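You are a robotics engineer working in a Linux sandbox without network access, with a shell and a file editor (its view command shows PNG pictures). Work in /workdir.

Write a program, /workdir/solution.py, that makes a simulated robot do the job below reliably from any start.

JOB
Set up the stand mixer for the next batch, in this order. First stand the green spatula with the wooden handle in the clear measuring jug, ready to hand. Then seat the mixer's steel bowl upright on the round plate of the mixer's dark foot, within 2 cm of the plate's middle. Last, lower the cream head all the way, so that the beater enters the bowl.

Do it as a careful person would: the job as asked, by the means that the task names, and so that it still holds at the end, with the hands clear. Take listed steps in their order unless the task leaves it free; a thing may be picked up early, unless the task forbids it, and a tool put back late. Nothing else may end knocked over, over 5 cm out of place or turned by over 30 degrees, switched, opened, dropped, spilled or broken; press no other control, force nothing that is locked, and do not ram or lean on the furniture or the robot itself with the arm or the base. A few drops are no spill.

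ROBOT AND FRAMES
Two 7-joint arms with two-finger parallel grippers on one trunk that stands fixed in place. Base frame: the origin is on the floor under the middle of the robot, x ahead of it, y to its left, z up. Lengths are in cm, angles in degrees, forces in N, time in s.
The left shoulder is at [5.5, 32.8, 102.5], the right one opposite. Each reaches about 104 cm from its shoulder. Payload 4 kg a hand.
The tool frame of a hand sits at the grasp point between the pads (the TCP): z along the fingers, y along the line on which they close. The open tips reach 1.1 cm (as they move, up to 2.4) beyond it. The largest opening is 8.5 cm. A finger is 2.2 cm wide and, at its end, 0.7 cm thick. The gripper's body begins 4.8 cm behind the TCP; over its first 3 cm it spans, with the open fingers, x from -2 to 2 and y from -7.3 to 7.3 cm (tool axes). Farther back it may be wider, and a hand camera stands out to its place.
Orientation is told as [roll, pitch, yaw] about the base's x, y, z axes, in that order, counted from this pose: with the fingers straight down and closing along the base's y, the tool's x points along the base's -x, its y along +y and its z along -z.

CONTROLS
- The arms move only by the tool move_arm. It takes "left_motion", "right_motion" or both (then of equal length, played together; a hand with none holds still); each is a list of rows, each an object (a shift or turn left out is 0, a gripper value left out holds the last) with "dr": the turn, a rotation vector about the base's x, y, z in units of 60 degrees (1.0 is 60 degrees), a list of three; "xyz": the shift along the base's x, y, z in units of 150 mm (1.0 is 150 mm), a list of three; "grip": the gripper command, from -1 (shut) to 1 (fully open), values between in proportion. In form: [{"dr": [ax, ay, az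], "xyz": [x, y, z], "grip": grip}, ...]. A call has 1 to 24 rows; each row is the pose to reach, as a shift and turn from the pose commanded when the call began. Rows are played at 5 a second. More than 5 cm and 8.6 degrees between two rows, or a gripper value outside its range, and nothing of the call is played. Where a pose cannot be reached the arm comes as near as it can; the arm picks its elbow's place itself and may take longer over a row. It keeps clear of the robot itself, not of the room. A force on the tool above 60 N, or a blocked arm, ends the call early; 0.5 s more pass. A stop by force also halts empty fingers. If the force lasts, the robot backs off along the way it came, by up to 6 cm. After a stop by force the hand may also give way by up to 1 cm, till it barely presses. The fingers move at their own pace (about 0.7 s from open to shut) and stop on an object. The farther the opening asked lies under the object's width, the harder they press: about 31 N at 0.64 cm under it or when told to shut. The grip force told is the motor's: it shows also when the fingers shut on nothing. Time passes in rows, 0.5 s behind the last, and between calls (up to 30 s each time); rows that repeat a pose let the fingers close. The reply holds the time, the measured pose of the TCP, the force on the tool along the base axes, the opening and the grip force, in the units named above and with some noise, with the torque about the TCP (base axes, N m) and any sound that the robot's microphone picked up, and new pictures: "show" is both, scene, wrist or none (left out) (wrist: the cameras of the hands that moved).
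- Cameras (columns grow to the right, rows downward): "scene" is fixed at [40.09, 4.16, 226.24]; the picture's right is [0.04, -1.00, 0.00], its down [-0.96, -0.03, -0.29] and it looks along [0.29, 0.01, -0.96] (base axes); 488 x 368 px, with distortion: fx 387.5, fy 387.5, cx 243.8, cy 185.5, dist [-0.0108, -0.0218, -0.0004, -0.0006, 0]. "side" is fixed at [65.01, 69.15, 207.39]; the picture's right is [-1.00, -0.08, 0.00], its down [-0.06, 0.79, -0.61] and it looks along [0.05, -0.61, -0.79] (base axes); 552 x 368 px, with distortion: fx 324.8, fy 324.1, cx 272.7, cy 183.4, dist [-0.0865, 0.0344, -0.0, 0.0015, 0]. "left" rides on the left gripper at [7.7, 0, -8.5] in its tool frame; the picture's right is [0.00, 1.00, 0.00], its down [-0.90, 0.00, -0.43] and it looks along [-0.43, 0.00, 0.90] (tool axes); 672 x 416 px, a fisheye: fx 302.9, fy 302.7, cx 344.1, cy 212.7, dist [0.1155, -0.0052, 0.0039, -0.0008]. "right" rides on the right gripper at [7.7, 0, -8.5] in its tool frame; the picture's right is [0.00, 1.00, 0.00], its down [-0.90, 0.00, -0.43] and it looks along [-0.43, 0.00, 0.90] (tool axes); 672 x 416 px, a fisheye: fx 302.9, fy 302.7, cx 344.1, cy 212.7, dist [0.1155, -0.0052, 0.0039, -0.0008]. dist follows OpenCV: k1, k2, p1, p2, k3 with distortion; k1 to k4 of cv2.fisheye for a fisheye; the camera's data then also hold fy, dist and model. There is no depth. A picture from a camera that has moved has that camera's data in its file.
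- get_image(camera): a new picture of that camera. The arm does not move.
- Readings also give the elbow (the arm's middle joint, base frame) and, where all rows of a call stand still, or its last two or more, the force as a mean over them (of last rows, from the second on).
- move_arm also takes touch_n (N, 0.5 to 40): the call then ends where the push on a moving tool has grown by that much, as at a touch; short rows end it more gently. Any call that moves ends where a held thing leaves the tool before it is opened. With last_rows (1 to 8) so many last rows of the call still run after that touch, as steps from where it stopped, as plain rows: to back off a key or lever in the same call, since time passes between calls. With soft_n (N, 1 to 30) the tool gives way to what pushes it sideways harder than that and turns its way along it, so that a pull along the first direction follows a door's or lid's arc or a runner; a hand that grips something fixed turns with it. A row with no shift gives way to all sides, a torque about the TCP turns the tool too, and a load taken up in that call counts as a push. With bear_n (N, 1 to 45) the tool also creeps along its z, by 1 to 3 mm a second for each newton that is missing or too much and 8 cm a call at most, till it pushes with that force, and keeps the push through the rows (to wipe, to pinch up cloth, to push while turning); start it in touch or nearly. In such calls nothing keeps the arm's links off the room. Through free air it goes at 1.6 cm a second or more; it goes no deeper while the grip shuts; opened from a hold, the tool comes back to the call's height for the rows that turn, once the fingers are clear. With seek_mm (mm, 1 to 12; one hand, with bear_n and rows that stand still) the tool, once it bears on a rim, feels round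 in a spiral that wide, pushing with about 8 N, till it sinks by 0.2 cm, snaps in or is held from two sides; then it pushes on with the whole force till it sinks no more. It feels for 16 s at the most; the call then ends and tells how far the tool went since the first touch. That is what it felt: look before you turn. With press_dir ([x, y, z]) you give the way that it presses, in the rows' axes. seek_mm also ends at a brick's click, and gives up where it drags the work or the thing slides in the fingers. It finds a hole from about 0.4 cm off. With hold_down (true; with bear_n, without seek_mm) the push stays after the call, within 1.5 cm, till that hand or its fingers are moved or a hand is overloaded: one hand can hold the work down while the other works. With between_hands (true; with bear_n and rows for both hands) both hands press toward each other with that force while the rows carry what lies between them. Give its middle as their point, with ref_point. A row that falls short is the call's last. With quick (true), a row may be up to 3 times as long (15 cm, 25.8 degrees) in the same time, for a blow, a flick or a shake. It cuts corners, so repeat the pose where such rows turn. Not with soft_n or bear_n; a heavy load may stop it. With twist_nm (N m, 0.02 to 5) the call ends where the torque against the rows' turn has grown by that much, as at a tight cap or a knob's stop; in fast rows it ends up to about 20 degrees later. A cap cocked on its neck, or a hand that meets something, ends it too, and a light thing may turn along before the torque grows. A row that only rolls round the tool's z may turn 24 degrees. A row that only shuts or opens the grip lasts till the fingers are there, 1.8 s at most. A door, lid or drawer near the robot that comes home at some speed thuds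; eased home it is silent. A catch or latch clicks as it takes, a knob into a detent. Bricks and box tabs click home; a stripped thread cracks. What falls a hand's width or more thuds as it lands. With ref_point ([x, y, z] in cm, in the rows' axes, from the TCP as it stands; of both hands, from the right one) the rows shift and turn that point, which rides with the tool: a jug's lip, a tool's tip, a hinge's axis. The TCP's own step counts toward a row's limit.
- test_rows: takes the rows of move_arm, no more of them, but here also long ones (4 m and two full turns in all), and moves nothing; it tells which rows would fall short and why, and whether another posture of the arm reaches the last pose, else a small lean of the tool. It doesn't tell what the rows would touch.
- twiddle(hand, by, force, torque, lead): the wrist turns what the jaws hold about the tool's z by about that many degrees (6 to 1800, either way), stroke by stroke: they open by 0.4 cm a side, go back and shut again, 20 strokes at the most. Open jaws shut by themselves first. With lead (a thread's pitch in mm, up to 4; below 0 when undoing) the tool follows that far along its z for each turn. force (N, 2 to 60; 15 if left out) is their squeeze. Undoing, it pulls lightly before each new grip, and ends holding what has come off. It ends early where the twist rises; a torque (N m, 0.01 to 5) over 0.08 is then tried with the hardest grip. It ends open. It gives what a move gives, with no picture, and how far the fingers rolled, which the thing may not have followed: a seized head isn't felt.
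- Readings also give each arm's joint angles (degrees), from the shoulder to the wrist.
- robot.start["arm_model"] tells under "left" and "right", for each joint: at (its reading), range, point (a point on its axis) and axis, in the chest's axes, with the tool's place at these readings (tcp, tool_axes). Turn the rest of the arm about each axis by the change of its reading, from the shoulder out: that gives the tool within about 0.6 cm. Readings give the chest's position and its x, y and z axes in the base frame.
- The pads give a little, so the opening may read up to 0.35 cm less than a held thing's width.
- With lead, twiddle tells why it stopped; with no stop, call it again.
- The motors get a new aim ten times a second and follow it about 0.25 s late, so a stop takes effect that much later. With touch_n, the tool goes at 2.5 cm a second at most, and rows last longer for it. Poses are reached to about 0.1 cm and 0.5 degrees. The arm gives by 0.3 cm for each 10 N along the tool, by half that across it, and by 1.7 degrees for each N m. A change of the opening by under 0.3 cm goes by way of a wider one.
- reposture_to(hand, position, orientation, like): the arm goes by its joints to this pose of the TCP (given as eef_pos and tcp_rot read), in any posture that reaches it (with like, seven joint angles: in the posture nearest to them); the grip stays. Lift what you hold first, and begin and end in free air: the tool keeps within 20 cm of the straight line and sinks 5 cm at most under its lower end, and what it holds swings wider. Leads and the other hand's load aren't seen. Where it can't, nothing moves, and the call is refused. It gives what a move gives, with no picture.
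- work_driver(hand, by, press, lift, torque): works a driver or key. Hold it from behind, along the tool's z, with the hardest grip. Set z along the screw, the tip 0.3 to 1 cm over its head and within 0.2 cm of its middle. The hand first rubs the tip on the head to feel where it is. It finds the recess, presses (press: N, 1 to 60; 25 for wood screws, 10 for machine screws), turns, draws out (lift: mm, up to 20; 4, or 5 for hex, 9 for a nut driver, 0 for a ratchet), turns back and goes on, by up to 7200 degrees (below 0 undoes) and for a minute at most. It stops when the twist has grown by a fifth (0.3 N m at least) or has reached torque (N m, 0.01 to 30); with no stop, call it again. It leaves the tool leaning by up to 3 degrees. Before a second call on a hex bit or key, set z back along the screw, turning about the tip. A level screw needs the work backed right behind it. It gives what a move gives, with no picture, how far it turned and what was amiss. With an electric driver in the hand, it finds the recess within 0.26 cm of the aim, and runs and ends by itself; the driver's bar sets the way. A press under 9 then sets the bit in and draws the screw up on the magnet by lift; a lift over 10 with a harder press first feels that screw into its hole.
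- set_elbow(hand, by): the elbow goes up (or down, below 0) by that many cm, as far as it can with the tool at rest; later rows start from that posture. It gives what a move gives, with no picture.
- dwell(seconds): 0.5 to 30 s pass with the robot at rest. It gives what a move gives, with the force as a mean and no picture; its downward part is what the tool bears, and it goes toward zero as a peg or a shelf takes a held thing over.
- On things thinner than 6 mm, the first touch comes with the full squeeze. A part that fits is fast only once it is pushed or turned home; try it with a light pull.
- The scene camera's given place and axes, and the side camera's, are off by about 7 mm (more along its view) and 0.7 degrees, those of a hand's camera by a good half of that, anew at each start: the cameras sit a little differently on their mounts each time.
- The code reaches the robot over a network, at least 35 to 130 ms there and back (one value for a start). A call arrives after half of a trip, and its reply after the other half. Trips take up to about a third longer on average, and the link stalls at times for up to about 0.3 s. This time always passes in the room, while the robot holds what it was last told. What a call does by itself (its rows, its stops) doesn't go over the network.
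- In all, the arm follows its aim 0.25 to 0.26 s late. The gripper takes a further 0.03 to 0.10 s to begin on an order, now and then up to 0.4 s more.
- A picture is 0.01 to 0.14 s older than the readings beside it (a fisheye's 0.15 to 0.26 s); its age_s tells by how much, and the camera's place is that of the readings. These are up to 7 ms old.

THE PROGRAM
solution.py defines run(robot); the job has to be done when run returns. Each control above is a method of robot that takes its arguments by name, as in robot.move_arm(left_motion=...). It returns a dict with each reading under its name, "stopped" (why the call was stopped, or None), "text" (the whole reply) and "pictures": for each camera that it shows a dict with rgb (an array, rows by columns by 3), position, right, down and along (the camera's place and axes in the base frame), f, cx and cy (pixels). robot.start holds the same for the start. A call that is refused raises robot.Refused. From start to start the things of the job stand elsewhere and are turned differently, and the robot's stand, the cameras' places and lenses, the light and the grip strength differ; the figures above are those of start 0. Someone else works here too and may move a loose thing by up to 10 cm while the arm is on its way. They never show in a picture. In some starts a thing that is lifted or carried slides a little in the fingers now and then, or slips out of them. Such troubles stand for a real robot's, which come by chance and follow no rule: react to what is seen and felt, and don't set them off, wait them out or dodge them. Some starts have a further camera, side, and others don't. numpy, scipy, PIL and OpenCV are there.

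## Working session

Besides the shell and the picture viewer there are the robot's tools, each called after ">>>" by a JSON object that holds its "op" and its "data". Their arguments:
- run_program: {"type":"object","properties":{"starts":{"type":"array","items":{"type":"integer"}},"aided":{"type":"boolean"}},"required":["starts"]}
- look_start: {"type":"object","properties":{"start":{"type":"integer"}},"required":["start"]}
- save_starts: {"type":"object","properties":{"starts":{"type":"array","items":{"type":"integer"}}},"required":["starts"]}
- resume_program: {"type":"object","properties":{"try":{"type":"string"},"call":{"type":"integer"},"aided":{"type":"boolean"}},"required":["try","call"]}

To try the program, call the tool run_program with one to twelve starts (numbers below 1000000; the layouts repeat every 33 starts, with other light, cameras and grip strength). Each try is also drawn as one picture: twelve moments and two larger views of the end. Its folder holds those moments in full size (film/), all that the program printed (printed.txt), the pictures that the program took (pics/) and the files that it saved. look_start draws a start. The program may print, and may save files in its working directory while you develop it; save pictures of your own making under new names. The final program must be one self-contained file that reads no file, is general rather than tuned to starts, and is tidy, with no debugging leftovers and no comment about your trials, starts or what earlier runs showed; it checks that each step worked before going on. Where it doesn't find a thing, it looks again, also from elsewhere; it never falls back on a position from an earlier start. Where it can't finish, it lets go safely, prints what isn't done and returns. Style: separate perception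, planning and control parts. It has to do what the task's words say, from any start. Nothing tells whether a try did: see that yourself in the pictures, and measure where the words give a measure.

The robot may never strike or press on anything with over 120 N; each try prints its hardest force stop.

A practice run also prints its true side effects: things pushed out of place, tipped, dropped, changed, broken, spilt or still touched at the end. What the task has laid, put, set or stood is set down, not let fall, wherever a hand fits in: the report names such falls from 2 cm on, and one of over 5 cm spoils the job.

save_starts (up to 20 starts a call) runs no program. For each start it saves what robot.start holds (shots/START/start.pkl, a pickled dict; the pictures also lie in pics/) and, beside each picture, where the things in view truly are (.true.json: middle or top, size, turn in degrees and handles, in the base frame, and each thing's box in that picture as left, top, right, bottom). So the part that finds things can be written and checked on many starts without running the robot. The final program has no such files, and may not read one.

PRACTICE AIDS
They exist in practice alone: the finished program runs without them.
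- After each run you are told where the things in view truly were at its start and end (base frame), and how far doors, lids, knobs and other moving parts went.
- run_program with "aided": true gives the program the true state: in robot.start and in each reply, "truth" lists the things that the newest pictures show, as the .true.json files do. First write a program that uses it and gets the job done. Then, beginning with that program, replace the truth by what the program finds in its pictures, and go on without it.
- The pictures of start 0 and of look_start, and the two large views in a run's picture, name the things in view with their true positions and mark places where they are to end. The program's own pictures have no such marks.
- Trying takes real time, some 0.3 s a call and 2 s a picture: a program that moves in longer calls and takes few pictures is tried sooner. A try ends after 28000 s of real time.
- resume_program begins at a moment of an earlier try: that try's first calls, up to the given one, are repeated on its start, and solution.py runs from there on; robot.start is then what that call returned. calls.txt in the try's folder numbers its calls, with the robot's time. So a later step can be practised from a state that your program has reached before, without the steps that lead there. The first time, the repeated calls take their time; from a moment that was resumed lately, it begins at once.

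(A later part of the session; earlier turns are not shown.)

```bash
cd /workdir; cat src/40_kinematics.py src/50_motion.py
```

```text
# ======================================================================================
# Planning: the arms and the room
# ======================================================================================

OPEN = 8.5
WRIST = vec(0, 0, -31)
LENS = vec(7.7, 0, -8.5)
LENS_TILT = 25.5 * DEG


def finger_reach(opening):
    """How far the fingertips stand out beyond the TCP."""
    return 2.4 - 1.3 * (opening / OPEN) ** 2


def hand_balls(opening):
    """Balls (x, y, z, radius) that cover the pads, and the rest of the hand, in the tool frame."""
    half, tip = opening / 2, finger_reach(opening)
    pads = [(x, side * (half + 0.35), tip - back, 0.6)
            for side in (-1, 1) for x in (-0.6, 0.6) for back in (0.55, 2.0, 3.2)]
    body = [(0, 0, -8.8, 2.8), (0, 0, -12, 4.2), (0, 0, -16.5, 4.2), (0, 0, -21, 4.2), (0, 0, -26, 4.8),
            (-4.2, 0, -10.5, 3.1), (8, 0, -10, 2.4), (5.3, 0, -11.5, 1.7)]
    for side in (-1, 1):
        body += [(0, side * (half + 1.3), tip - 5.0, 1.6), (0, side * (half / 2 + 3.4), -6.9, 1.9),
                 (0, side * 4.9, -9.8, 2.1), (5.6, side * 2.6, -16, 2.8)]
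    return np.array(pads), np.array(body)


class Arm:
    """The kinematics of one arm, for many postures at a time."""

    LINK_RADII = np.array([5.5, 5.5, 5.5, 6.5, 5.5, 5.0, 4.5, 5.5])

    def __init__(self, start, hand):
        model = start["arm_model"][hand]
        chest, axes = np.array(start["chest position"]), np.array(start["chest axes"])
        self.hand = hand
        self.reading = np.radians(model["at"])
        self.low, self.high = np.radians(model["range"]).T.copy()
        self.low[3] = 12 * DEG      # a straight elbow leaves nothing for corrections
        self.points = chest + np.array(model["point"]) @ axes
        self.axes = unit(np.array(model["axis"]) @ axes)
        self.cross = np.array([np.cross(np.eye(3), axis) for axis in self.axes])
        tool_axes = np.array(model["tool_axes"]) @ axes
        self.tool = frame(chest + np.array(model["tcp"]) @ axes, tool_axes[2], tool_axes[0])
        self.shoulder = self.points[1] * [1, 1, 0] + EZ * chest[2]

    def forward(self, q):
        """Tool poses, and a point on each joint's axis with that axis."""
        turn, move = np.tile(np.eye(3), (len(q), 1, 1)), np.zeros((len(q), 3))
        points, axes = np.empty((2, len(q), 7, 3))
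        for i, cross in enumerate(self.cross):
            angle = (q[:, i] - self.reading[i])[:, None, None]
            points[:, i], axes[:, i] = turn @ self.points[i] + move, turn @ self.axes[i]
            turn = turn @ (np.eye(3) + np.sin(angle) * cross + (1 - np.cos(angle)) * (cross @ cross))
            move = points[:, i] - turn @ self.points[i]
        chain = shift(move)
        chain[:, :3, :3] = turn
        return chain @ self.tool, points, axes

    def solve(self, q, goal, rounds):
        """Least-motion steps toward the goal, as the robot's controller takes them.

        Returns the postures and whether each has arrived."""
        for done in range(rounds + 1):
            tool, points, axes = self.forward(q)
            move, rotvec = difference(tool, goal)
            error = np.concatenate([move / 100, rotvec * 0.3], 1)
            if done == rounds:
                return q, norm(error) < 1.5e-3
            columns = np.concatenate([np.cross(axes, origin(tool)[:, None] - points) / 100, axes * 0.3], 2)
            gram = np.swapaxes(columns, 1, 2) @ columns + 5e-5 * np.eye(6)
            step = (columns @ np.linalg.solve(gram, error[..., None]))[..., 0]
            step /= np.maximum(1, 2 * np.abs(step).max(1, keepdims=True))
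            q = np.clip(q + step, self.low + 4 * DEG, self.high - 4 * DEG)

    @cached_property
    def samples(self):
        """Random postures with the elbow up and the hand in front, and their tool poses."""
        q = np.random.default_rng(0).uniform(self.low + 10 * DEG, self.high - 10 * DEG, (120000, 7))
        q = q[(np.abs(q[:, 0]) < 140 * DEG) & (np.abs(q[:, 1]) < 80 * DEG)]
        tool, points, _ = self.forward(q)
        usual = ((points[:, 3, 2] > self.shoulder[2] + 10) & (points[:, 5, 2] > WORKTOP + 12)
                 & (points[:, 5, 0] > -10) & (tool[:, 2, 2] < 0.4))
        return q[usual], tool[usual]

    def seeds(self, goals, count):
        """For each goal, the sampled postures whose tool poses are nearest to it."""
        def key(tool):
            return np.c_[carry(tool, WRIST) / 25, tool[:, :3, 2], tool[:, :3, 0] / 2]
        q, tool = self.samples
        return q[cKDTree(key(tool)).query(key(goals), count)[1]]

    def reaches(self, tool):
        return np.abs(norm(carry(tool, WRIST) - self.shoulder) - 50) < 23

    def slack(self, q):
        return np.minimum(q - self.low, self.high - q).min(-1)

    def links(self, points):
        """Centres of balls along the upper arm and the forearm."""
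        part = np.array([0.25, 0.5, 0.75, 1.0])[:, None]
        return np.concatenate([points[:, a, None] * (1 - part) + points[:, b, None] * part
                               for a, b in ((1, 3), (3, 5))], 1)

    def balls(self, q, opening):
        """Balls (x, y, z, radius) that cover the whole arm in one posture."""
        tool, points, _ = self.forward(q[None])
        hand = np.vstack(hand_balls(opening))
        centres = np.vstack([self.shoulder, self.links(points)[0], carry(tool[0], hand[:, :3])])
        return np.c_[centres, np.r_[6.5, self.LINK_RADII, hand[:, 3]]]


def box(pose, low, high, rounding=0.0):
    """The distance function of a box between two corners in a pose's frame."""
    low, high = np.array(low, float), np.array(high, float)
    back, half = shift(-(low + high) / 2) @ inv(pose), (high - low) / 2 - rounding

    def distance(points):
        out = np.abs(points @ back[:3, :3].T + back[:3, 3]) - half
        x, y, z = out[..., 0], out[..., 1], out[..., 2]
        outside = np.sqrt(np.maximum(x, 0) ** 2 + np.maximum(y, 0) ** 2 + np.maximum(z, 0) ** 2)
        return outside + np.minimum(np.maximum(np.maximum(x, y), z), 0) - rounding
    return distance


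def shell(pose, profile):
    """The distance function of a round wall whose profile is a line of (radius, height) points."""
    back, profile = inv(pose), np.array(profile, float)

    def distance(points):
        local = points @ back[:3, :3].T + back[:3, 3]
        r, z = np.hypot(local[..., 0], local[..., 1]), local[..., 2]
        gaps = []
        for (r0, z0), (dr, dz) in zip(profile, np.diff(profile, axis=0)):
            t = np.clip(((r - r0) * dr + (z - z0) * dz) / (dr * dr + dz * dz), 0, 1)
            gaps.append(np.hypot(r - r0 - t * dr, z - z0 - t * dz))
        return np.minimum.reduce(gaps)
    return distance


def cluster(balls):
    """The distance function of a set of balls."""
    centres, radii = balls[:, :3], balls[:, 3]

    def distance(points):
        square = (points ** 2).sum(-1)[..., None] - 2 * points @ centres.T + (centres ** 2).sum(-1)
        return (np.sqrt(np.maximum(square, 0)) - radii).min(-1)
    return distance


def placed(pose, balls):
    centres = carry(pose, balls[:, :3])
    return np.concatenate([centres, np.broadcast_to(balls[:, 3:], centres[..., :1].shape)], -1)


def underside(pose, balls):
    return (placed(pose, balls) @ [0, 0, 1, -1]).min(-1)


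SPATULA_BALLS = np.array([(x, 0, 0, 1.0) for x in np.arange(-12.4, 4, 2.0)]
                         + [(x, y, 0, 1.0) for x in (5, 7.5, 10, 12.4) for y in (-1.8, 1.8)])
BOWL_BALLS = np.array([(0, 0, 8.6, 8.6)] + [(*point, 0.8) for point in circle(9.3, 14.3, 16)[:-1]]
                      + [(12, y, z, 1.7) for y in (-2.5, 2.5) for z in (8, 11.5)])
LOADS = {"spatula": SPATULA_BALLS, "bowl": BOWL_BALLS}


def obstacles(scene, shoulders):
    """(name, distance function) for all that the arms have to keep clear of, each other aside."""
    found = [("worktop", lambda points: points[..., 2] - WORKTOP),
             ("mast", box(np.eye(4), (-32, -8, 80), (-2, 8, 150))),
             ("mast", box(np.eye(4), (-32, -12, 145), (6, 12, 185)))]
    extents = []
    if scene.mixer is not None:
        head = head_pose(scene.mixer, scene.head_angle)
        found += [("foot", box(scene.mixer, (-10.5, -12.3, -2), (24, 12.3, 4), 1)),
                  ("column", box(scene.mixer, (12.4, -5.6, 0), (22.5, 5.6, 23), 1)),
                  ("head", box(head, (-27.6, -6.3, 0), (2.7, 6.3, 11.9), 1.2)),
                  ("dial", box(head, (-8, -9, 3), (-2, -5, 8.5))),
                  ("hub", box(head, (-25, -4.5, -2.5), (-16, 4.5, 2), 2)),
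                  ("beater", box(head, (-21, -5.8, -14), (-20, 5.8, -5.6), 0.5)),
                  ("beater", box(head, (-21, -2.5, -16.6), (-20, 2.5, 0), 0.5)),
                  ("bar", box(head, (-30.8, -4.1, 5), (-27, 4.1, 6.2), 0.5))]
        extents.append(placed(scene.mixer, np.array([(0, 0, 0, 11), (12, 0, 0, 11), (24.5, 0, 0, 6)])))
    if scene.bowl is not None:
        found += [("bowl", shell(scene.bowl, [(0, 0.5), (4.5, 0.5), (9, 5.5), (BOWL_RADIUS, BOWL_HEIGHT)])),
                  ("bowl handle", box(scene.bowl, (9.5, -1.5, 6), (13.9, 1.5, 13.5), 0.5))]
        extents.append(placed(scene.bowl, np.array([(0, 0, 0, 10.0)])))
    if scene.jug is not None:
        berth = scene.jug_berth
        found += [("jug", shell(scene.jug, [(0, 0), (4.6, 0), (JUG_RADIUS + 0.3, JUG_HEIGHT)])),
                  ("jug handle", shell(scene.jug, [(berth, 4), (berth, 12.5), (berth - 1.4, 13.6), (5.5, 13.6)]))]
        extents.append(placed(scene.jug, np.array([(0, 0, 0, 6.0)])))
    elif scene.edge is not None:
        found.append(("unseen", box(scene.edge, (0, -300, -9), (300, 300, JUG_HEIGHT + 1))))
    if scene.spatula is not None:
        found += [("spatula", box(scene.spatula, (-SPATULA_HALF, -1, -0.7), (3.5, 1, 0.7))),
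                  ("spatula", box(scene.spatula, (3.5, -2.7, -0.7), (SPATULA_HALF, 2.7, 0.7)))]
        extents.append(placed(scene.spatula, SPATULA_BALLS))
    if scene.bag is not None:
        found += [("bag", box(scene.bag, (-8, -14, 0), (8, 14, 31))),
                  ("bag", box(scene.bag, (-9, -7, 28), (9, 7, 42)))]
        extents.append(placed(scene.bag, np.array([(0, 0, 0, 6.0)])))
    if scene.mixer is None or scene.edge is None:
        found.append(("unseen", lambda points: 52 - apart(points[..., None, :], shoulders).min(-1)))
    else:
        # Only the stretch of worktop that the things and the robot span is known to be free.
        local = placed(inv(scene.edge), np.vstack(extents))
        sides = carry(inv(scene.edge), shoulders)[:, 1]
        depth = max((local[:, 0] + local[:, 3]).max() + 2, 50)
        left = max((local[:, 1] + local[:, 3]).max() + 20, sides.max() + 36)
        right = min((local[:, 1] - local[:, 3]).min() - 20, sides.min() - 36)
        found += [("beyond", box(scene.edge, (depth, -300, -99), (300, 300, 300))),
                  ("beyond", box(scene.edge, (-18, left, -99), (300, 300, 300))),
                  ("beyond", box(scene.edge, (-18, -300, -99), (300, right, 300)))]
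    return found


@dataclass
class Space:
    """The surroundings of one arm during a move, with the state of its hand."""
    arm: Arm
    solids: list
    opening: float = OPEN
    load: np.ndarray = None     # balls in the tool frame; one set, or one for each candidate
    touching: tuple = ()        # names of solids that the pads and the load may come up to

    PAD_GAP, HAND_GAP, LINK_GAP = 0.1, 0.6, 2.0

    def hand_gaps(self, tool, pick=slice(None)):
        """For each tool pose, the free room at the pads, around the load and around the hand."""
        pads, body = hand_balls(self.opening)
        load = pads[:1] if self.load is None else self.load if self.load.ndim == 2 else self.load[pick]
        centres = np.concatenate([carry(tool, balls[..., :3]) for balls in (pads, load, body)], 1)
        first, second = len(pads), len(pads) + load.shape[-2]
        room = np.full(centres.shape[:2], 50.0)
        for name, distance in self.solids:
            part = slice(second if name in self.touching else 0, None)
            room[:, part] = np.minimum(room[:, part], distance(centres[:, part]))
        return np.c_[(room[:, :first] - pads[:, 3]).min(1) - self.PAD_GAP,
                     (room[:, first:second] - load[..., 3]).min(1) - self.PAD_GAP,
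                     (room[:, second:] - body[:, 3]).min(1) - self.HAND_GAP]

    def link_gap(self, points):
        """For each posture, the free room around the arm, which also stays over small clutter."""
        links = self.arm.links(points)
        room = np.minimum.reduce([links[..., 2] - WORKTOP] + [distance(links) for _, distance in self.solids])
        return np.minimum((room - Arm.LINK_RADII).min(1) - self.LINK_GAP,
                          links[:, 2:, 2].min(1) - (WORKTOP + 13))

    def gap(self, q):
        """For each posture, the least free room of the hand, its load and the arm."""
        tool, points, _ = self.arm.forward(q)
        carried = carry(tool, (hand_balls(self.opening)[1] if self.load is None else self.load)[:, :3])
        own = norm(carried[:, :, None] - self.arm.links(points)[:, None, :5]).min((1, 2)) - 10
        return np.minimum.reduce([self.hand_gaps(tool).min(1), self.link_gap(points), own])


# ======================================================================================
# Planning: postures and routes
# ======================================================================================

@dataclass
class Leg:
    """A straight move of the tool, with one goal for each candidate."""
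    name: str
    goal: np.ndarray
    space: Space
    steps: int = 1


@dataclass
class Plan:
    """The chosen candidate: its tool poses by name, and the postures that the arm passes."""
    cost: float
    poses: dict
    postures: np.ndarray
    opening: float

    def stretch(self, first, last):
        names = list(self.poses)
        return [self.poses[name] for name in names[names.index(first):names.index(last) + 1]]


def cost_of(plan):
    return plan.cost if plan else np.inf


def shortfall(value, wanted):
    return np.maximum(1 - value / wanted, 0) ** 2


def stations(legs, pick):
    """The tool poses along the legs for some of the candidates, each with its space."""
    for before, leg in zip(legs[:1] + legs, legs):
        for step in range(1, leg.steps + 1):
            yield between(before.goal[pick], leg.goal[pick], step / leg.steps), leg.space


def crowding(legs, pick, begun):
    """The cost of the hand's nearness to things along the legs; infinite where it would touch.

    A move that is begun may use up part of its margins, so that a small correction doesn't undo it."""
    least, free = np.full((len(pick), 3), 50.0), np.ones(len(pick), bool)
    for tool, space in stations(legs, pick):
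        if free.any():
            least[free] = np.minimum(least[free], space.hand_gaps(tool[free], pick[free]))
            free = (least > np.array([0, -0.4, -0.4]) * begun).all(1)
    return np.where(free, shortfall(least, np.array([1.0, 1.5, 3.0])) @ [3, 3, 4], np.inf)


def rehearse(q, legs, pick):
    """Follow the legs from the given postures as the arm would: the costs, and the postures passed."""
    arm = legs[0].space.arm
    strain, passed = np.zeros(len(q)), [q]
    for tool, space in stations(legs, pick):
        q, arrived = arm.solve(q, tool, 3)
        points, jerk = arm.forward(q)[1], np.abs(q - passed[-1]).max(1)
        gap = space.link_gap(points)
        here = (4 * shortfall(arm.slack(q), 25 * DEG) + 3 * shortfall(np.abs(q[:, 5]), 25 * DEG)
                + 4 * shortfall(gap, 5) + 3 * shortfall(points[:, 3, 2] - arm.shoulder[2], 25)
                + 2 * shortfall(norm(points[:, 3, :2]), 24) + (jerk / (20 * DEG)) ** 2)
        strain = np.maximum(strain, np.where(arrived & (gap > 0) & (jerk < 35 * DEG), here, np.inf))
        passed.append(q)
    return strain, np.stack(passed[1:], 1)


def best_plan(posture, legs, dislike, stay, dead_ends):
    """The best candidate and a posture to begin it in (with `stay`, the present one), or None."""
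    arm, best = legs[0].space.arm, None
    if stay:
        here = np.repeat(arm.forward(posture[None])[0], len(dislike), 0)
        dislike = dislike + 5 * norm(difference(here, legs[0].goal)[1])
        legs = [Leg("here", here, Space(arm, [])), replace(legs[0], steps=4)] + legs[1:]
    usable = np.logical_and.reduce([arm.reaches(leg.goal) for leg in legs] + [np.isfinite(dislike)])
    order = np.flatnonzero(usable)
    order = order[np.argsort(dislike[order], kind="stable")]
    for first in range(0, len(order), 150):
        pick = order[first:first + 150]
        if best and (dislike[pick[0]] + 0.5 + first / 600 > best.cost):
            break
        cost = dislike[pick] + crowding(legs, pick, stay)
        good = np.argsort(cost)[:60]
        good = good[cost[good] < (best.cost if best else np.inf)]
        if not len(good):
            continue
        q = np.tile(posture, (len(good), 1, 1))
        if not stay:
            q = np.concatenate([q, arm.seeds(legs[0].goal[pick[good]], max(9, 200 // len(good)))], 1)
        good = np.repeat(good, q.shape[1])
        q, arrived = arm.solve(q.reshape(-1, 7), legs[0].goal[pick[good]], 14)
        if not arrived.any():
            continue
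        q, pick, cost = q[arrived], pick[good[arrived]], cost[good[arrived]]
        strain, passed = rehearse(q, legs, pick)
        cost = cost + strain + 0.25 * norm(q - posture)
        for dead_end in () if stay else dead_ends:
            cost += 8 * shortfall(norm(q - dead_end), 1.5)
        top = cost.argmin()
        if cost[top] < (best.cost if best else np.inf):
            poses = {leg.name: leg.goal[pick[top]] for leg in legs[stay:]}
            best = Plan(cost[top], poses, passed[top], legs[int(stay)].space.opening)
    return best


def traced(before, last):
    """The nodes on the way from node 0 to the last one, given each node's predecessor."""
    route = [last]
    while route[0]:
        route.insert(0, before[route[0]])
    return route


def plan_route(space, start, goal, risk=None):
    """Postures that lead through free air from start to goal, or None.

    With `risk`, a function of the load's place, routes along which that is low are preferred."""
    arm, rng = space.arm, np.random.default_rng(0)
    ends = np.array([start, goal])
    end_gaps, end_tools = space.gap(ends), arm.forward(ends)[0]
    drawn = np.array([carry(end_tools, -EZ * 12), origin(end_tools) + EZ * 12]).reshape(-1, 3)
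    escapes = np.tile(end_tools, (2, 1, 1))
    escapes[:, :3, 3] = drawn
    spread = rng.uniform(0.1, 0.9, (700, 1)) * rng.normal(size=(700, 7))
    nodes = np.vstack([arm.solve(np.tile(ends, (2, 1)), escapes, 8)[0],
                       start + (goal - start) * rng.uniform(-0.3, 1.3, (700, 1)).clip(0, 1) + spread])
    nodes = nodes[arm.slack(nodes) > 3 * DEG]
    nodes = np.vstack([ends, nodes[space.gap(nodes) > 3][:260]])

    def toll(a, b):
        """The cost of going straight from one posture to another; infinite where it isn't free."""
        q = np.linspace(a, b, int(np.abs(b - a).max() / (2.5 * DEG)) + 2)
        tool = arm.forward(q)[0]
        travel = norm(origin(tool)[:, None] - origin(end_tools)) + 10 * norm(q[:, None] - ends)
        wanted, gap = (end_gaps - 0.4 + 0.15 * travel).min(1), space.gap(q)
        if (gap < np.minimum(wanted, 1.5)).any():
            return np.inf
        danger = risk(carry(tool, space.load[:, :3].mean(0))).mean() if risk else 0
        return norm(b - a) * (1 + danger) + np.maximum(np.minimum(wanted, 4) - gap, 0).max() + 0.2

    # Stretches are checked only when the cheapest route takes them; unchecked ones grow dearer with time.
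    tolls, known = norm(nodes[:, None] - nodes) + 0.2, np.zeros((len(nodes), len(nodes)), bool)
    for attempt in range(800):
        lengths, before = dijkstra(np.where(known, tolls, tolls * (1 + attempt / 80)), indices=0,
                                   return_predecessors=True)
        if np.isinf(lengths[1]):
            break
        route = traced(before, 1)
        fresh = [pair for pair in zip(route, route[1:]) if not known[pair]]
        if not fresh:
            return nodes[route]
        for a, b in fresh:
            tolls[a, b] = tolls[b, a] = toll(nodes[a], nodes[b])
            known[a, b] = known[b, a] = True
    return None
```

```bash
cd /workdir; cat src/55_plans.py src/60_control.py
```

```text
# ======================================================================================
# Planning: the moves of the job
# ======================================================================================

PINCH = 4.4         # the opening with which the fingers go over the handle or the rim
NARROW = 2.8        # the same in a tight spot, and for the bar on the head
SPATULA_LIFT = 5.5
NEAR_PLATE = 5.5
BOWL_LIFT = 7.5     # clears the mixer's foot and small clutter, yet passes under the raised beater


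@dataclass
class Planner:
    """Plans for one arm from its present posture, amid the scene and the other arm."""
    arm: Arm
    posture: np.ndarray
    scene: Scene
    shoulders: np.ndarray
    other: np.ndarray       # balls that cover the other arm
    dead_ends: list         # postures that have led nowhere

    def space(self, opening=OPEN, load=None, touching=(), **changes):
        solids = obstacles(replace(self.scene, **changes), self.shoulders)
        return Space(self.arm, solids + [("arm", cluster(self.other + [0, 0, 0, 2]))], opening, load, touching)

    def choose(self, legs, dislike, stay=False):
        return best_plan(self.posture, legs, dislike, stay, self.dead_ends)

    # ---- looking

    def view(self, target, eyes, dislike):
        """Put the hand's camera at one of the places `eyes`, with the target over the fingers."""
        index, aim, roll = grid(np.arange(len(eyes)), np.array([-4, 6, 16]) * DEG,
                                np.array([0, -35, 35]) * DEG)
        up = EZ + 0.3 * heading(bearing(target - self.arm.shoulder))
        camera = frame(eyes[index], target - eyes[index], up) @ about(EZ, roll)
        tool = camera @ about(EY, LENS_TILT - aim) @ shift(-LENS)
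        return self.choose([Leg("view", tool, self.space())],
                           dislike[index] + 3 * np.abs(aim - 10 * DEG) + np.abs(roll))

    def overview(self, target, leftward=0):
        """Look at the target from over the own shoulder, out of the other arm's way."""
        ahead, aside, height = grid([18, 25, 32], [0, 6, 12], [32, 38, 44])
        eyes = (self.arm.shoulder + np.outer(ahead, heading(bearing(target - self.arm.shoulder)))
                + vec(0, aside * np.sign(self.arm.shoulder[1]) + leftward, height))
        return self.view(target, eyes, (np.abs(ahead - 32) + np.abs(aside - 6) + np.abs(height - 38)) / 10)

    def close_view(self, name, target, distance, elevation, shun=()):
        """Look at a thing from about that distance and elevation, but not from shunned places."""
        side = bearing(self.arm.shoulder - target)
        far, high, turn = grid(distance * np.array([0.85, 1, 1.2, 1.45, 1.8]),
                               np.minimum(elevation + np.arange(-30, 21, 10) * DEG, 85 * DEG),
                               np.arange(-180, 180, 20) * DEG)
        rays = far[:, None] * (heading(side + turn) * np.cos(high)[:, None] + np.outer(np.sin(high), EZ))
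        line = target + rays[:, None] * np.linspace(0.15, 1, 18)[:, None]
        sight = np.minimum.reduce([room(line) for solid, room in self.space().solids
                                   if solid not in ("worktop", "unseen", "beyond", name, name + " handle")])
        dislike = (4 * np.abs(np.log(far / distance)) + 3 * np.abs(high - elevation) + np.abs(turn) * np.cos(high)
                   + 6 * shortfall(sight.min(1), 6) + 15 * shortfall(sight, 12).mean(1))
        for place in shun:
            dislike += 6 * shortfall(norm(target + rays - place), 25)
        return self.view(target, target + rays, dislike)

    # ---- either thing

    def put_back(self, name, held, gripped, home):
        """Hold the thing low over its home, righted as far as the arm can if it has slid since it was gripped."""
        share, load = np.linspace(1, 0, 6), placed(held, LOADS[name])
        tool = between(home @ inv(gripped), home @ inv(held), share[:, None])
        down = shift(np.outer(underside(home, LOADS[name]) - underside(tool, load), EZ)) @ tool
        space = self.space(1.8, load, ("worktop", "foot"), **{name: None})
        return self.choose([Leg("over", shift(EZ * 3) @ down, space), Leg("down", down, space)], 10 * (1 - share))

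    # ---- spatula

    def landing_risk(self, points):
        """For places over the worktop: how badly a thing that slips there would land."""
        ground = points * [1, 1, 0] + EZ * (WORKTOP + 2)
        room = np.minimum.reduce([distance(ground) for name, distance in self.space(spatula=None).solids
                                  if name not in ("worktop", "arm")])
        return (shortfall(room, 10) + 3 * shortfall(carry(inv(self.scene.edge), ground)[..., 0], 16)
                + shortfall(80 - apart(points, self.arm.shoulder), 20) + (points[..., 2] - WORKTOP) / 30)

    def spatula_pinch(self, opening, tilt, roll, back, flip):
        """The legs that bring the fingers around the handle, `back` cm behind the middle, and their dislike."""
        lying = frame(origin(self.scene.spatula), self.scene.spatula[:3, 0], -EZ)
        corner = 1.1 * np.abs(np.sin(tilt)) + np.maximum(2.1 * np.abs(np.sin(roll)) - 0.2, 0)
        tips = shift(vec(SPATULA_MID - 0.15 - corner, 0, -back))
        square = frame(np.zeros(3), vec(np.cos(tilt), 0, np.sin(tilt)), -np.outer(flip, EZ))
        grasp = lying @ about(EZ, roll) @ tips @ square @ shift(-EZ * finger_reach(1.8))
        legs = [Leg("above", shift(EZ * 8) @ grasp, self.space(opening)),
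                Leg("grasp", grasp, self.space(opening, touching=("worktop", "spatula")), 3)]
        return legs, 3 * np.abs(tilt - 10 * DEG) + np.abs(back - 7) / 3 + 40 * roll ** 2 + 2 * (PINCH - opening)

    def spatula_legs(self, held, facing, lean, start=None, via=None):
        """The legs that stand the held spatula in the jug, and their dislike.

        From `start` it is turned upright on its way to `via`. Its blade is lowered to the jug's floor,
        its handle is leant against the rim, and the hand draws back."""
        toward = heading(facing) * np.sign(lean)[:, None]
        tip = origin(self.scene.jug) + EZ * JUG_FLOOR - toward * 0.8
        upright = frame(tip, heading(facing) * held[:, 2:3, 2], -EZ) @ shift(-SPATULA_TIP)
        over, down = shift(EZ * (JUG_HEIGHT + 3.5)) @ upright, upright @ inv(held)
        leant = shift(tip) @ spin(np.cross(EZ, heading(facing)) * lean[:, None]) @ shift(-tip) @ down
        load = placed(held, SPATULA_BALLS)
        free, inside = (self.space(1.8, load, touching, spatula=None) for touching in ((), ("worktop", "jug")))
        in_the_way = shortfall(apart(tip + toward * 10, carry(self.scene.mixer, -EX * 18)), 25)
        legs, dislike = [], 0.3 * (lean < 0) + 2 * (np.abs(lean) < 15 * DEG) + 6 * in_the_way
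        if start is not None:
            turned = shift((via - origin(over)) * [1, 1, 0]) @ over
            way = [between(start, turned, part) for part in np.arange(1, 9) / 8]
            way += [between(turned, over, part) for part in np.arange(1, 4) / 4]
            legs = [Leg(f"way {step}", pose @ inv(held), free) for step, pose in enumerate(way)]
            dislike = (dislike + 4 * self.landing_risk(origin(np.array(way))).mean(0)
                       + (apart(origin(start), via) + apart(via, tip)) / 25)
        return legs + [Leg("above", over @ inv(held), free), Leg("down", down, inside, 5), Leg("leant", leant, inside, 3),
                       Leg("clear", shift(EZ * 2) @ leant @ shift(-EZ * 9), self.space(PINCH + 1.5, spatula=None), 3)
                       ], dislike

    def spatula_vias(self):
        start, jug = origin(self.scene.spatula), origin(self.scene.jug)
        part, x, y = grid([0.1, 0.55], [-8, 0, 8], [-8, 0, 8])
        return start + np.outer(part, jug - start) + vec(x, y, 0)

    def spatula_pick(self, stay=False):
        """Pinch the handle from above, best so that the arm can go straight on to the jug.

        In a tight or far spot any grip will do, to lay the spatula somewhere better."""
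        vias = self.spatula_vias()
        tilt, back, facing, via = grid(np.array([10, 0, 20]) * DEG, [7, 8.5], np.arange(0, 360, 20) * DEG,
                                       np.arange(0, len(vias), 2))
        legs, dislike = self.spatula_pinch(PINCH, tilt, 0 * tilt, back, np.ones(len(tilt)))
        onward, toil = self.spatula_legs(inv(legs[1].goal) @ self.scene.spatula, facing, np.full(len(tilt), 20 * DEG),
                                         shift(EZ * SPATULA_LIFT) @ self.scene.spatula, vias[via])
        lift = Leg("lift", shift(EZ * SPATULA_LIFT) @ legs[1].goal, legs[0].space)
        plans = [self.choose(legs + [lift] + [replace(leg, name="then " + leg.name) for leg in onward], dislike + toil, stay)]
        for opening, rolls in ((PINCH, [0]), (NARROW, [0, -8, 8, -16, 16, -24, 24])):
            if min(map(cost_of, plans)) > 16:
                tilt, roll, back, flip = grid(np.radians([10, 0, 20, 35, -15, -30, -45]), np.radians(rolls),
                                              [7, 8.5, 5.5, 10.5, 3, 0.5, -2], [1, -1])
                legs, dislike = self.spatula_pinch(opening, tilt, roll, back, flip)
                stands = (back + 12 * tilt > 8.4) & (tilt >= 0) & (flip > 0)
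                plans.append(self.choose(legs, dislike + np.where(stands, 13, 23), stay))
        return min(plans, key=cost_of)

    def spatula_carry(self, held):
        """Go straight on from the present posture to the jug, over places where a slip would do least harm."""
        vias = self.spatula_vias()
        facing, lean, via = grid(np.arange(0, 360, 10) * DEG, np.radians([20, -20]), np.arange(len(vias)))
        return self.choose(*self.spatula_legs(np.tile(held, (len(via), 1, 1)), facing, lean, self.scene.spatula,
                                              vias[via]), stay=True)

    def spatula_stand(self, held, stay=False):
        facing, lean = grid(np.arange(0, 360, 10) * DEG, np.radians([20, -20, 10, -10]))
        return self.choose(*self.spatula_legs(np.tile(held, (len(lean), 1, 1)), facing, lean), stay)

    def spatula_draw_in(self, held):
        """Carry the spatula low to a roomy spot, where it can be laid down."""
        x, y, turn = grid(np.arange(-18, 19, 3), np.arange(-18, 19, 3), np.arange(-60, 61, 20) * DEG)
        spatula = self.scene.spatula
        lying = frame(vec(spatula[0, 3] + x, spatula[1, 3] + y, WORKTOP + SPATULA_MID), EZ * spatula[2, 2],
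                      heading(yaw_of(spatula) + turn))
        down, load = lying @ inv(held), placed(held, SPATULA_BALLS)
        legs = [Leg("aside", shift(EZ * SPATULA_LIFT) @ down, self.space(1.8, load, spatula=None)),
                Leg("down", down, self.space(1.8, load, ("worktop",), spatula=None))]
        risk = self.landing_risk(carry(lying, np.outer([-11, -5, 0, 5, 11], EX))).mean(1)
        return self.choose(legs, 10 * risk + np.hypot(x, y) / 10 - 4 * np.abs(turn), stay=True)

    # ---- bowl

    def bowl_way(self, start):
        """Evenly spaced places through which the bowl goes up to the plate, clear of things and of the edge."""
        plate = origin(self.scene.mixer)
        places = np.vstack([start, plate + vec(*grid(*[np.arange(-70, 71, 2)] * 2), 0)])
        places[:, 2] = WORKTOP + BOWL_LIFT + BOWL_HEIGHT - 4
        room = np.minimum.reduce([distance(places) - BOWL_RADIUS for name, distance in self.space(bowl=None).solids
                                  if name not in ("worktop", "foot", "arm")])
        inland = carry(inv(self.scene.edge), places)[:, 0]
        toll = 1 + 5 * shortfall(room, 8) + 10 * shortfall(room, 3) + 4 * shortfall(inland, 10)
        a, b = cKDTree(places).query_pairs(5, output_type="ndarray").T
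        graph = coo_matrix(((toll[a] + toll[b]) * apart(places[a], places[b]), (a, b)), (len(places), len(places)))
        lengths, before = dijkstra(graph, directed=False, indices=0, return_predecessors=True)
        route = places[traced(before, np.where(apart(places, plate) < NEAR_PLATE - 1, lengths, np.inf).argmin())]
        run = np.r_[0, np.cumsum(apart(route[1:], route[:-1]))]
        return vec(*(np.interp(np.linspace(0, run[-1], 13), run, axis) for axis in route.T))

    def bowl_legs(self, held, turn, righting=1.0, haste=1.5):
        """The legs that take the held bowl onto the plate, and the hand away.

        The bowl travels as it hangs, which the grip bears best, and is righted just over the plate.
        With more `haste`, it is done with its turn earlier on the way."""
        bowl, plate = self.scene.bowl, origin(self.scene.mixer)
        start = carry(bowl, BOWL_MIDDLE)
        sag = difference(np.eye(4), about(EZ, -yaw_of(bowl)) @ bowl)[1]
        carrying = self.space(0.6, placed(held, BOWL_BALLS), ("worktop", "foot"), bowl=None)

        def tool(place, part, height, hanging=1.0):
            return (standing(*place[:2], yaw_of(bowl) + turn * part, height) @ about(sag, hanging)
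                    @ shift(-BOWL_MIDDLE) @ inv(held))
        legs = []
        if apart(start, plate) > NEAR_PLATE:
            legs = [Leg(f"way {step}", tool(place, np.minimum(haste * step / 12, 1), BOWL_LIFT), carrying)
                    for step, place in enumerate(self.bowl_way(start))]
        seated = tool(plate, 1, PLATE_TOP, 1 - righting)
        return legs + [Leg("over", shift(EZ * 1.5) @ seated, carrying, 2), Leg("seated", seated, carrying),
                       Leg("clear", shift(EZ * 2.5) @ seated @ shift(-EZ * 5), self.space(PINCH, bowl=None), 3)]

    def bowl_pick(self, stay=False):
        """Pinch the rim where the same grip can also set the bowl down under the raised head.

        The steeper the fingers stand, the better they bear the bowl, but the nearer they come to the beater."""
        bowl = self.scene.bowl
        spot, tilt, flip, turn = grid(np.arange(45, 316, 15) * DEG, np.radians([-30, 30, -37, 37, -45, 45]),
                                      [-1, 1], np.arange(-160, 161, 20) * DEG)
        tangent = heading(spot + np.pi / 2) * flip[:, None]
        along = tangent * np.sin(tilt)[:, None] - np.outer(np.cos(tilt), EZ)
        depth = np.interp(np.abs(tilt), np.radians([30, 45]), [3.0, 2.2])
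        pads = heading(spot) * (BOWL_RADIUS - 0.1) + np.outer(BOWL_HEIGHT - depth, EZ)
        held = inv(frame(pads - 0.5 * along, along, tangent))
        grasp = bowl @ inv(held)
        legs = [Leg("above", shift(EZ * 3) @ grasp @ shift(-EZ * 5), self.space(PINCH)),
                Leg("grasp", grasp, self.space(PINCH, touching=("bowl",)), 3)] + self.bowl_legs(held, turn)
        return self.choose(legs, 0.8 * np.abs(turn) + 8 * (np.abs(tilt) - 30 * DEG), stay)

    def bowl_seat(self, held, righting):
        """Go on from the present posture with the bowl as it lies in the hand."""
        turn, share, haste = grid(np.arange(-170, 171, 10) * DEG, [1, 0.5, 0], [1.5, 1, 3])
        legs = self.bowl_legs(np.tile(held, (len(turn), 1, 1)), turn, share * righting, haste)
        return self.choose(legs, 0.8 * np.abs(turn) + 2 * (1 - share) + 0.1 * np.abs(haste - 1.5), stay=True)

    # ---- head

    def head_pull(self, stay=False):
        """Grip the bar on the head's nose and follow its arc to the stop."""
        mixer, raised = self.scene.mixer, self.scene.head_angle
        first, last, skew, flip = grid(np.radians([10, 18, 25, 33, 40, 55, 70]), np.radians([0, 12, 25, 40, 55]),
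                                       np.arange(-60, 61, 10) * DEG, [-1, 1])

        def tool(angle, back=1.0):
            pitch = last + (first - last) * angle / HEAD_RAISED
            square = frame(np.zeros(3), vec(np.cos(pitch), 0, -np.sin(pitch)), np.outer(flip, EY))
            bar = carry(head_pose(np.eye(4), angle), BAR)
            return mixer @ shift(bar) @ square @ about(EY, skew) @ shift(-EZ * back)
        around = ("bar",)
        arc = {f"arc {step}": angle for step, angle in enumerate(np.linspace(raised, 0, 11)[1:])} | {"beyond": -4 * DEG}
        legs = [Leg("above", tool(raised, 9), self.space(NARROW)),
                Leg("grasp", tool(raised), self.space(NARROW, touching=around), 3),
                *(Leg(name, tool(angle), self.space(1.1, touching=around, head_angle=angle)) for name, angle in arc.items()),
                Leg("clear", tool(0, 9), self.space(NARROW, touching=around, head_angle=0), 3)]
        dislike = 1.5 * (np.abs(first - 40 * DEG) + np.abs(last - 12 * DEG)) + 2 * skew ** 2
        return self.choose(legs, dislike, stay)


# ======================================================================================
# Control
# ======================================================================================

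class Trouble(Exception):
    """A step didn't go as planned; the job may try it again."""


class Hand:
    """One arm of the robot: its latest readings, and its moves."""

    FINGERS_DOWN = about(EY, np.pi)     # the tool's pose at roll, pitch and yaw 0
    ROW_SHIFT, ROW_TURN, HOP = 3.0, 6 * DEG, 30 * DEG

    def __init__(self, robot, name, readings):
        self.robot, self.name, self.readings = robot, name, readings
        self.arm = Arm(robot.start, name)

    def reading(self, key):
        return np.array(self.readings[f"{self.name}_{key}"], float)

    @property
    def tool(self):
        turn = Rotation.from_euler("xyz", self.reading("tcp_rot"), degrees=True)
        return shift(self.reading("eef_pos")) @ spin(turn.as_rotvec()) @ self.FINGERS_DOWN

    @property
    def posture(self):
        return np.radians(self.reading("joint angles"))

    @property
    def opening(self):
        return float(self.reading("opening"))

    @property
    def balls(self):
        return self.arm.balls(self.posture, self.opening)

    def play(self, rows, **options):
        """Send rows of move_arm; returns why the call was stopped, or None."""
        self.readings.update(self.robot.move_arm(**{self.name + "_motion": rows}, **options))
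        return self.readings["stopped"]

    def grip(self, opening):
        self.play([{"grip": float(np.clip(2 * opening / OPEN - 1, -1, 1))}])

    def feel(self, poses, touch, pace=1.0):
        """Go straight from pose to pose till the push grows by `touch` N; returns whether it did."""
        way = []
        for start, goal in zip([self.tool] + poses, poses):
            move, rotvec = difference(start, goal)
            count = int(max(norm(move) / self.ROW_SHIFT, norm(rotvec) / self.ROW_TURN) / pace) + 1
            way += [between(start, goal, step / count) for step in range(1, count + 1)]
        for first in range(0, len(way), 24):
            moves, rotvecs = difference(self.tool, np.array(way[first:first + 24]))
            rows = [{"xyz": (move / 15).tolist(), "dr": (rotvec / (60 * DEG)).tolist()}
                    for move, rotvec in zip(moves, rotvecs)]
            stopped = self.play(rows, **({"touch_n": touch} if touch else {}))
            if stopped and "as much as was asked" in stopped:
                return True
            if stopped:
                raise Trouble(f"the {self.name} arm stopped: {stopped}")
        return False

    def glide(self, poses, touch=5.0, pace=1.0):
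        """Go straight from pose to pose through free air."""
        if self.feel(poses, touch, pace):
            raise Trouble(f"the {self.name} hand touched something on its way")
        if norm(origin(self.tool) - origin(poses[-1])) > 1.5:
            raise Trouble(f"the {self.name} hand fell short of its goal")

    def hop(self, posture, splits=2):
        """Go by the joints to a nearby posture, in smaller hops or by rows where that is refused."""
        tool = self.arm.forward(posture[None])[0][0]
        with warnings.catch_warnings(action="ignore"):
            turn = Rotation.from_matrix((tool @ self.FINGERS_DOWN)[:3, :3]).as_euler("xyz", degrees=True)
        try:
            self.readings.update(self.robot.reposture_to(hand=self.name, position=origin(tool).tolist(),
                                                         orientation=turn.tolist(),
                                                         like=np.degrees(posture).tolist()))
        except self.robot.Refused:
            if not splits:
                return self.glide([tool], touch=None)
            self.hop((self.posture + posture) / 2, splits - 1)
            return self.hop(posture, splits - 1)
        if self.readings["stopped"]:
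            raise Trouble(f"the {self.name} arm stopped: {self.readings['stopped']}")

    def travel(self, route):
        for start, goal in zip(route, route[1:]):
            count = int(np.abs(goal - start).max() / self.HOP) + 1
            for posture in np.linspace(start, goal, count + 1)[1:]:
                self.hop(posture)


class Rig:
    """The robot's two hands and its cameras."""

    def __init__(self, robot):
        self.robot, readings = robot, dict(robot.start)
        self.hands = [Hand(robot, name, readings) for name in HANDS]
        self.shoulders = np.array([hand.arm.shoulder for hand in self.hands])
        self.fixed_cameras = [camera for camera in robot.start["pictures"] if camera not in HANDS]

    def other(self, hand):
        return self.hands[hand is self.hands[0]]

    def view(self, camera, picture):
        own = [hand.opening for hand in self.hands if hand.name == camera]
        return View(camera, picture, np.vstack([hand.balls for hand in self.hands if hand.name != camera]), *own)

    def first_views(self):
        return [self.view(camera, picture) for camera, picture in self.robot.start["pictures"].items()]

    def look(self, *hands, fixed=False):
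        """New views from these hands' cameras and, if asked, from the fixed ones."""
        cameras = [hand.name for hand in hands] + (self.fixed_cameras if fixed else [])
        return [self.view(camera, self.robot.get_image(camera=camera)["pictures"][camera]) for camera in cameras]
```

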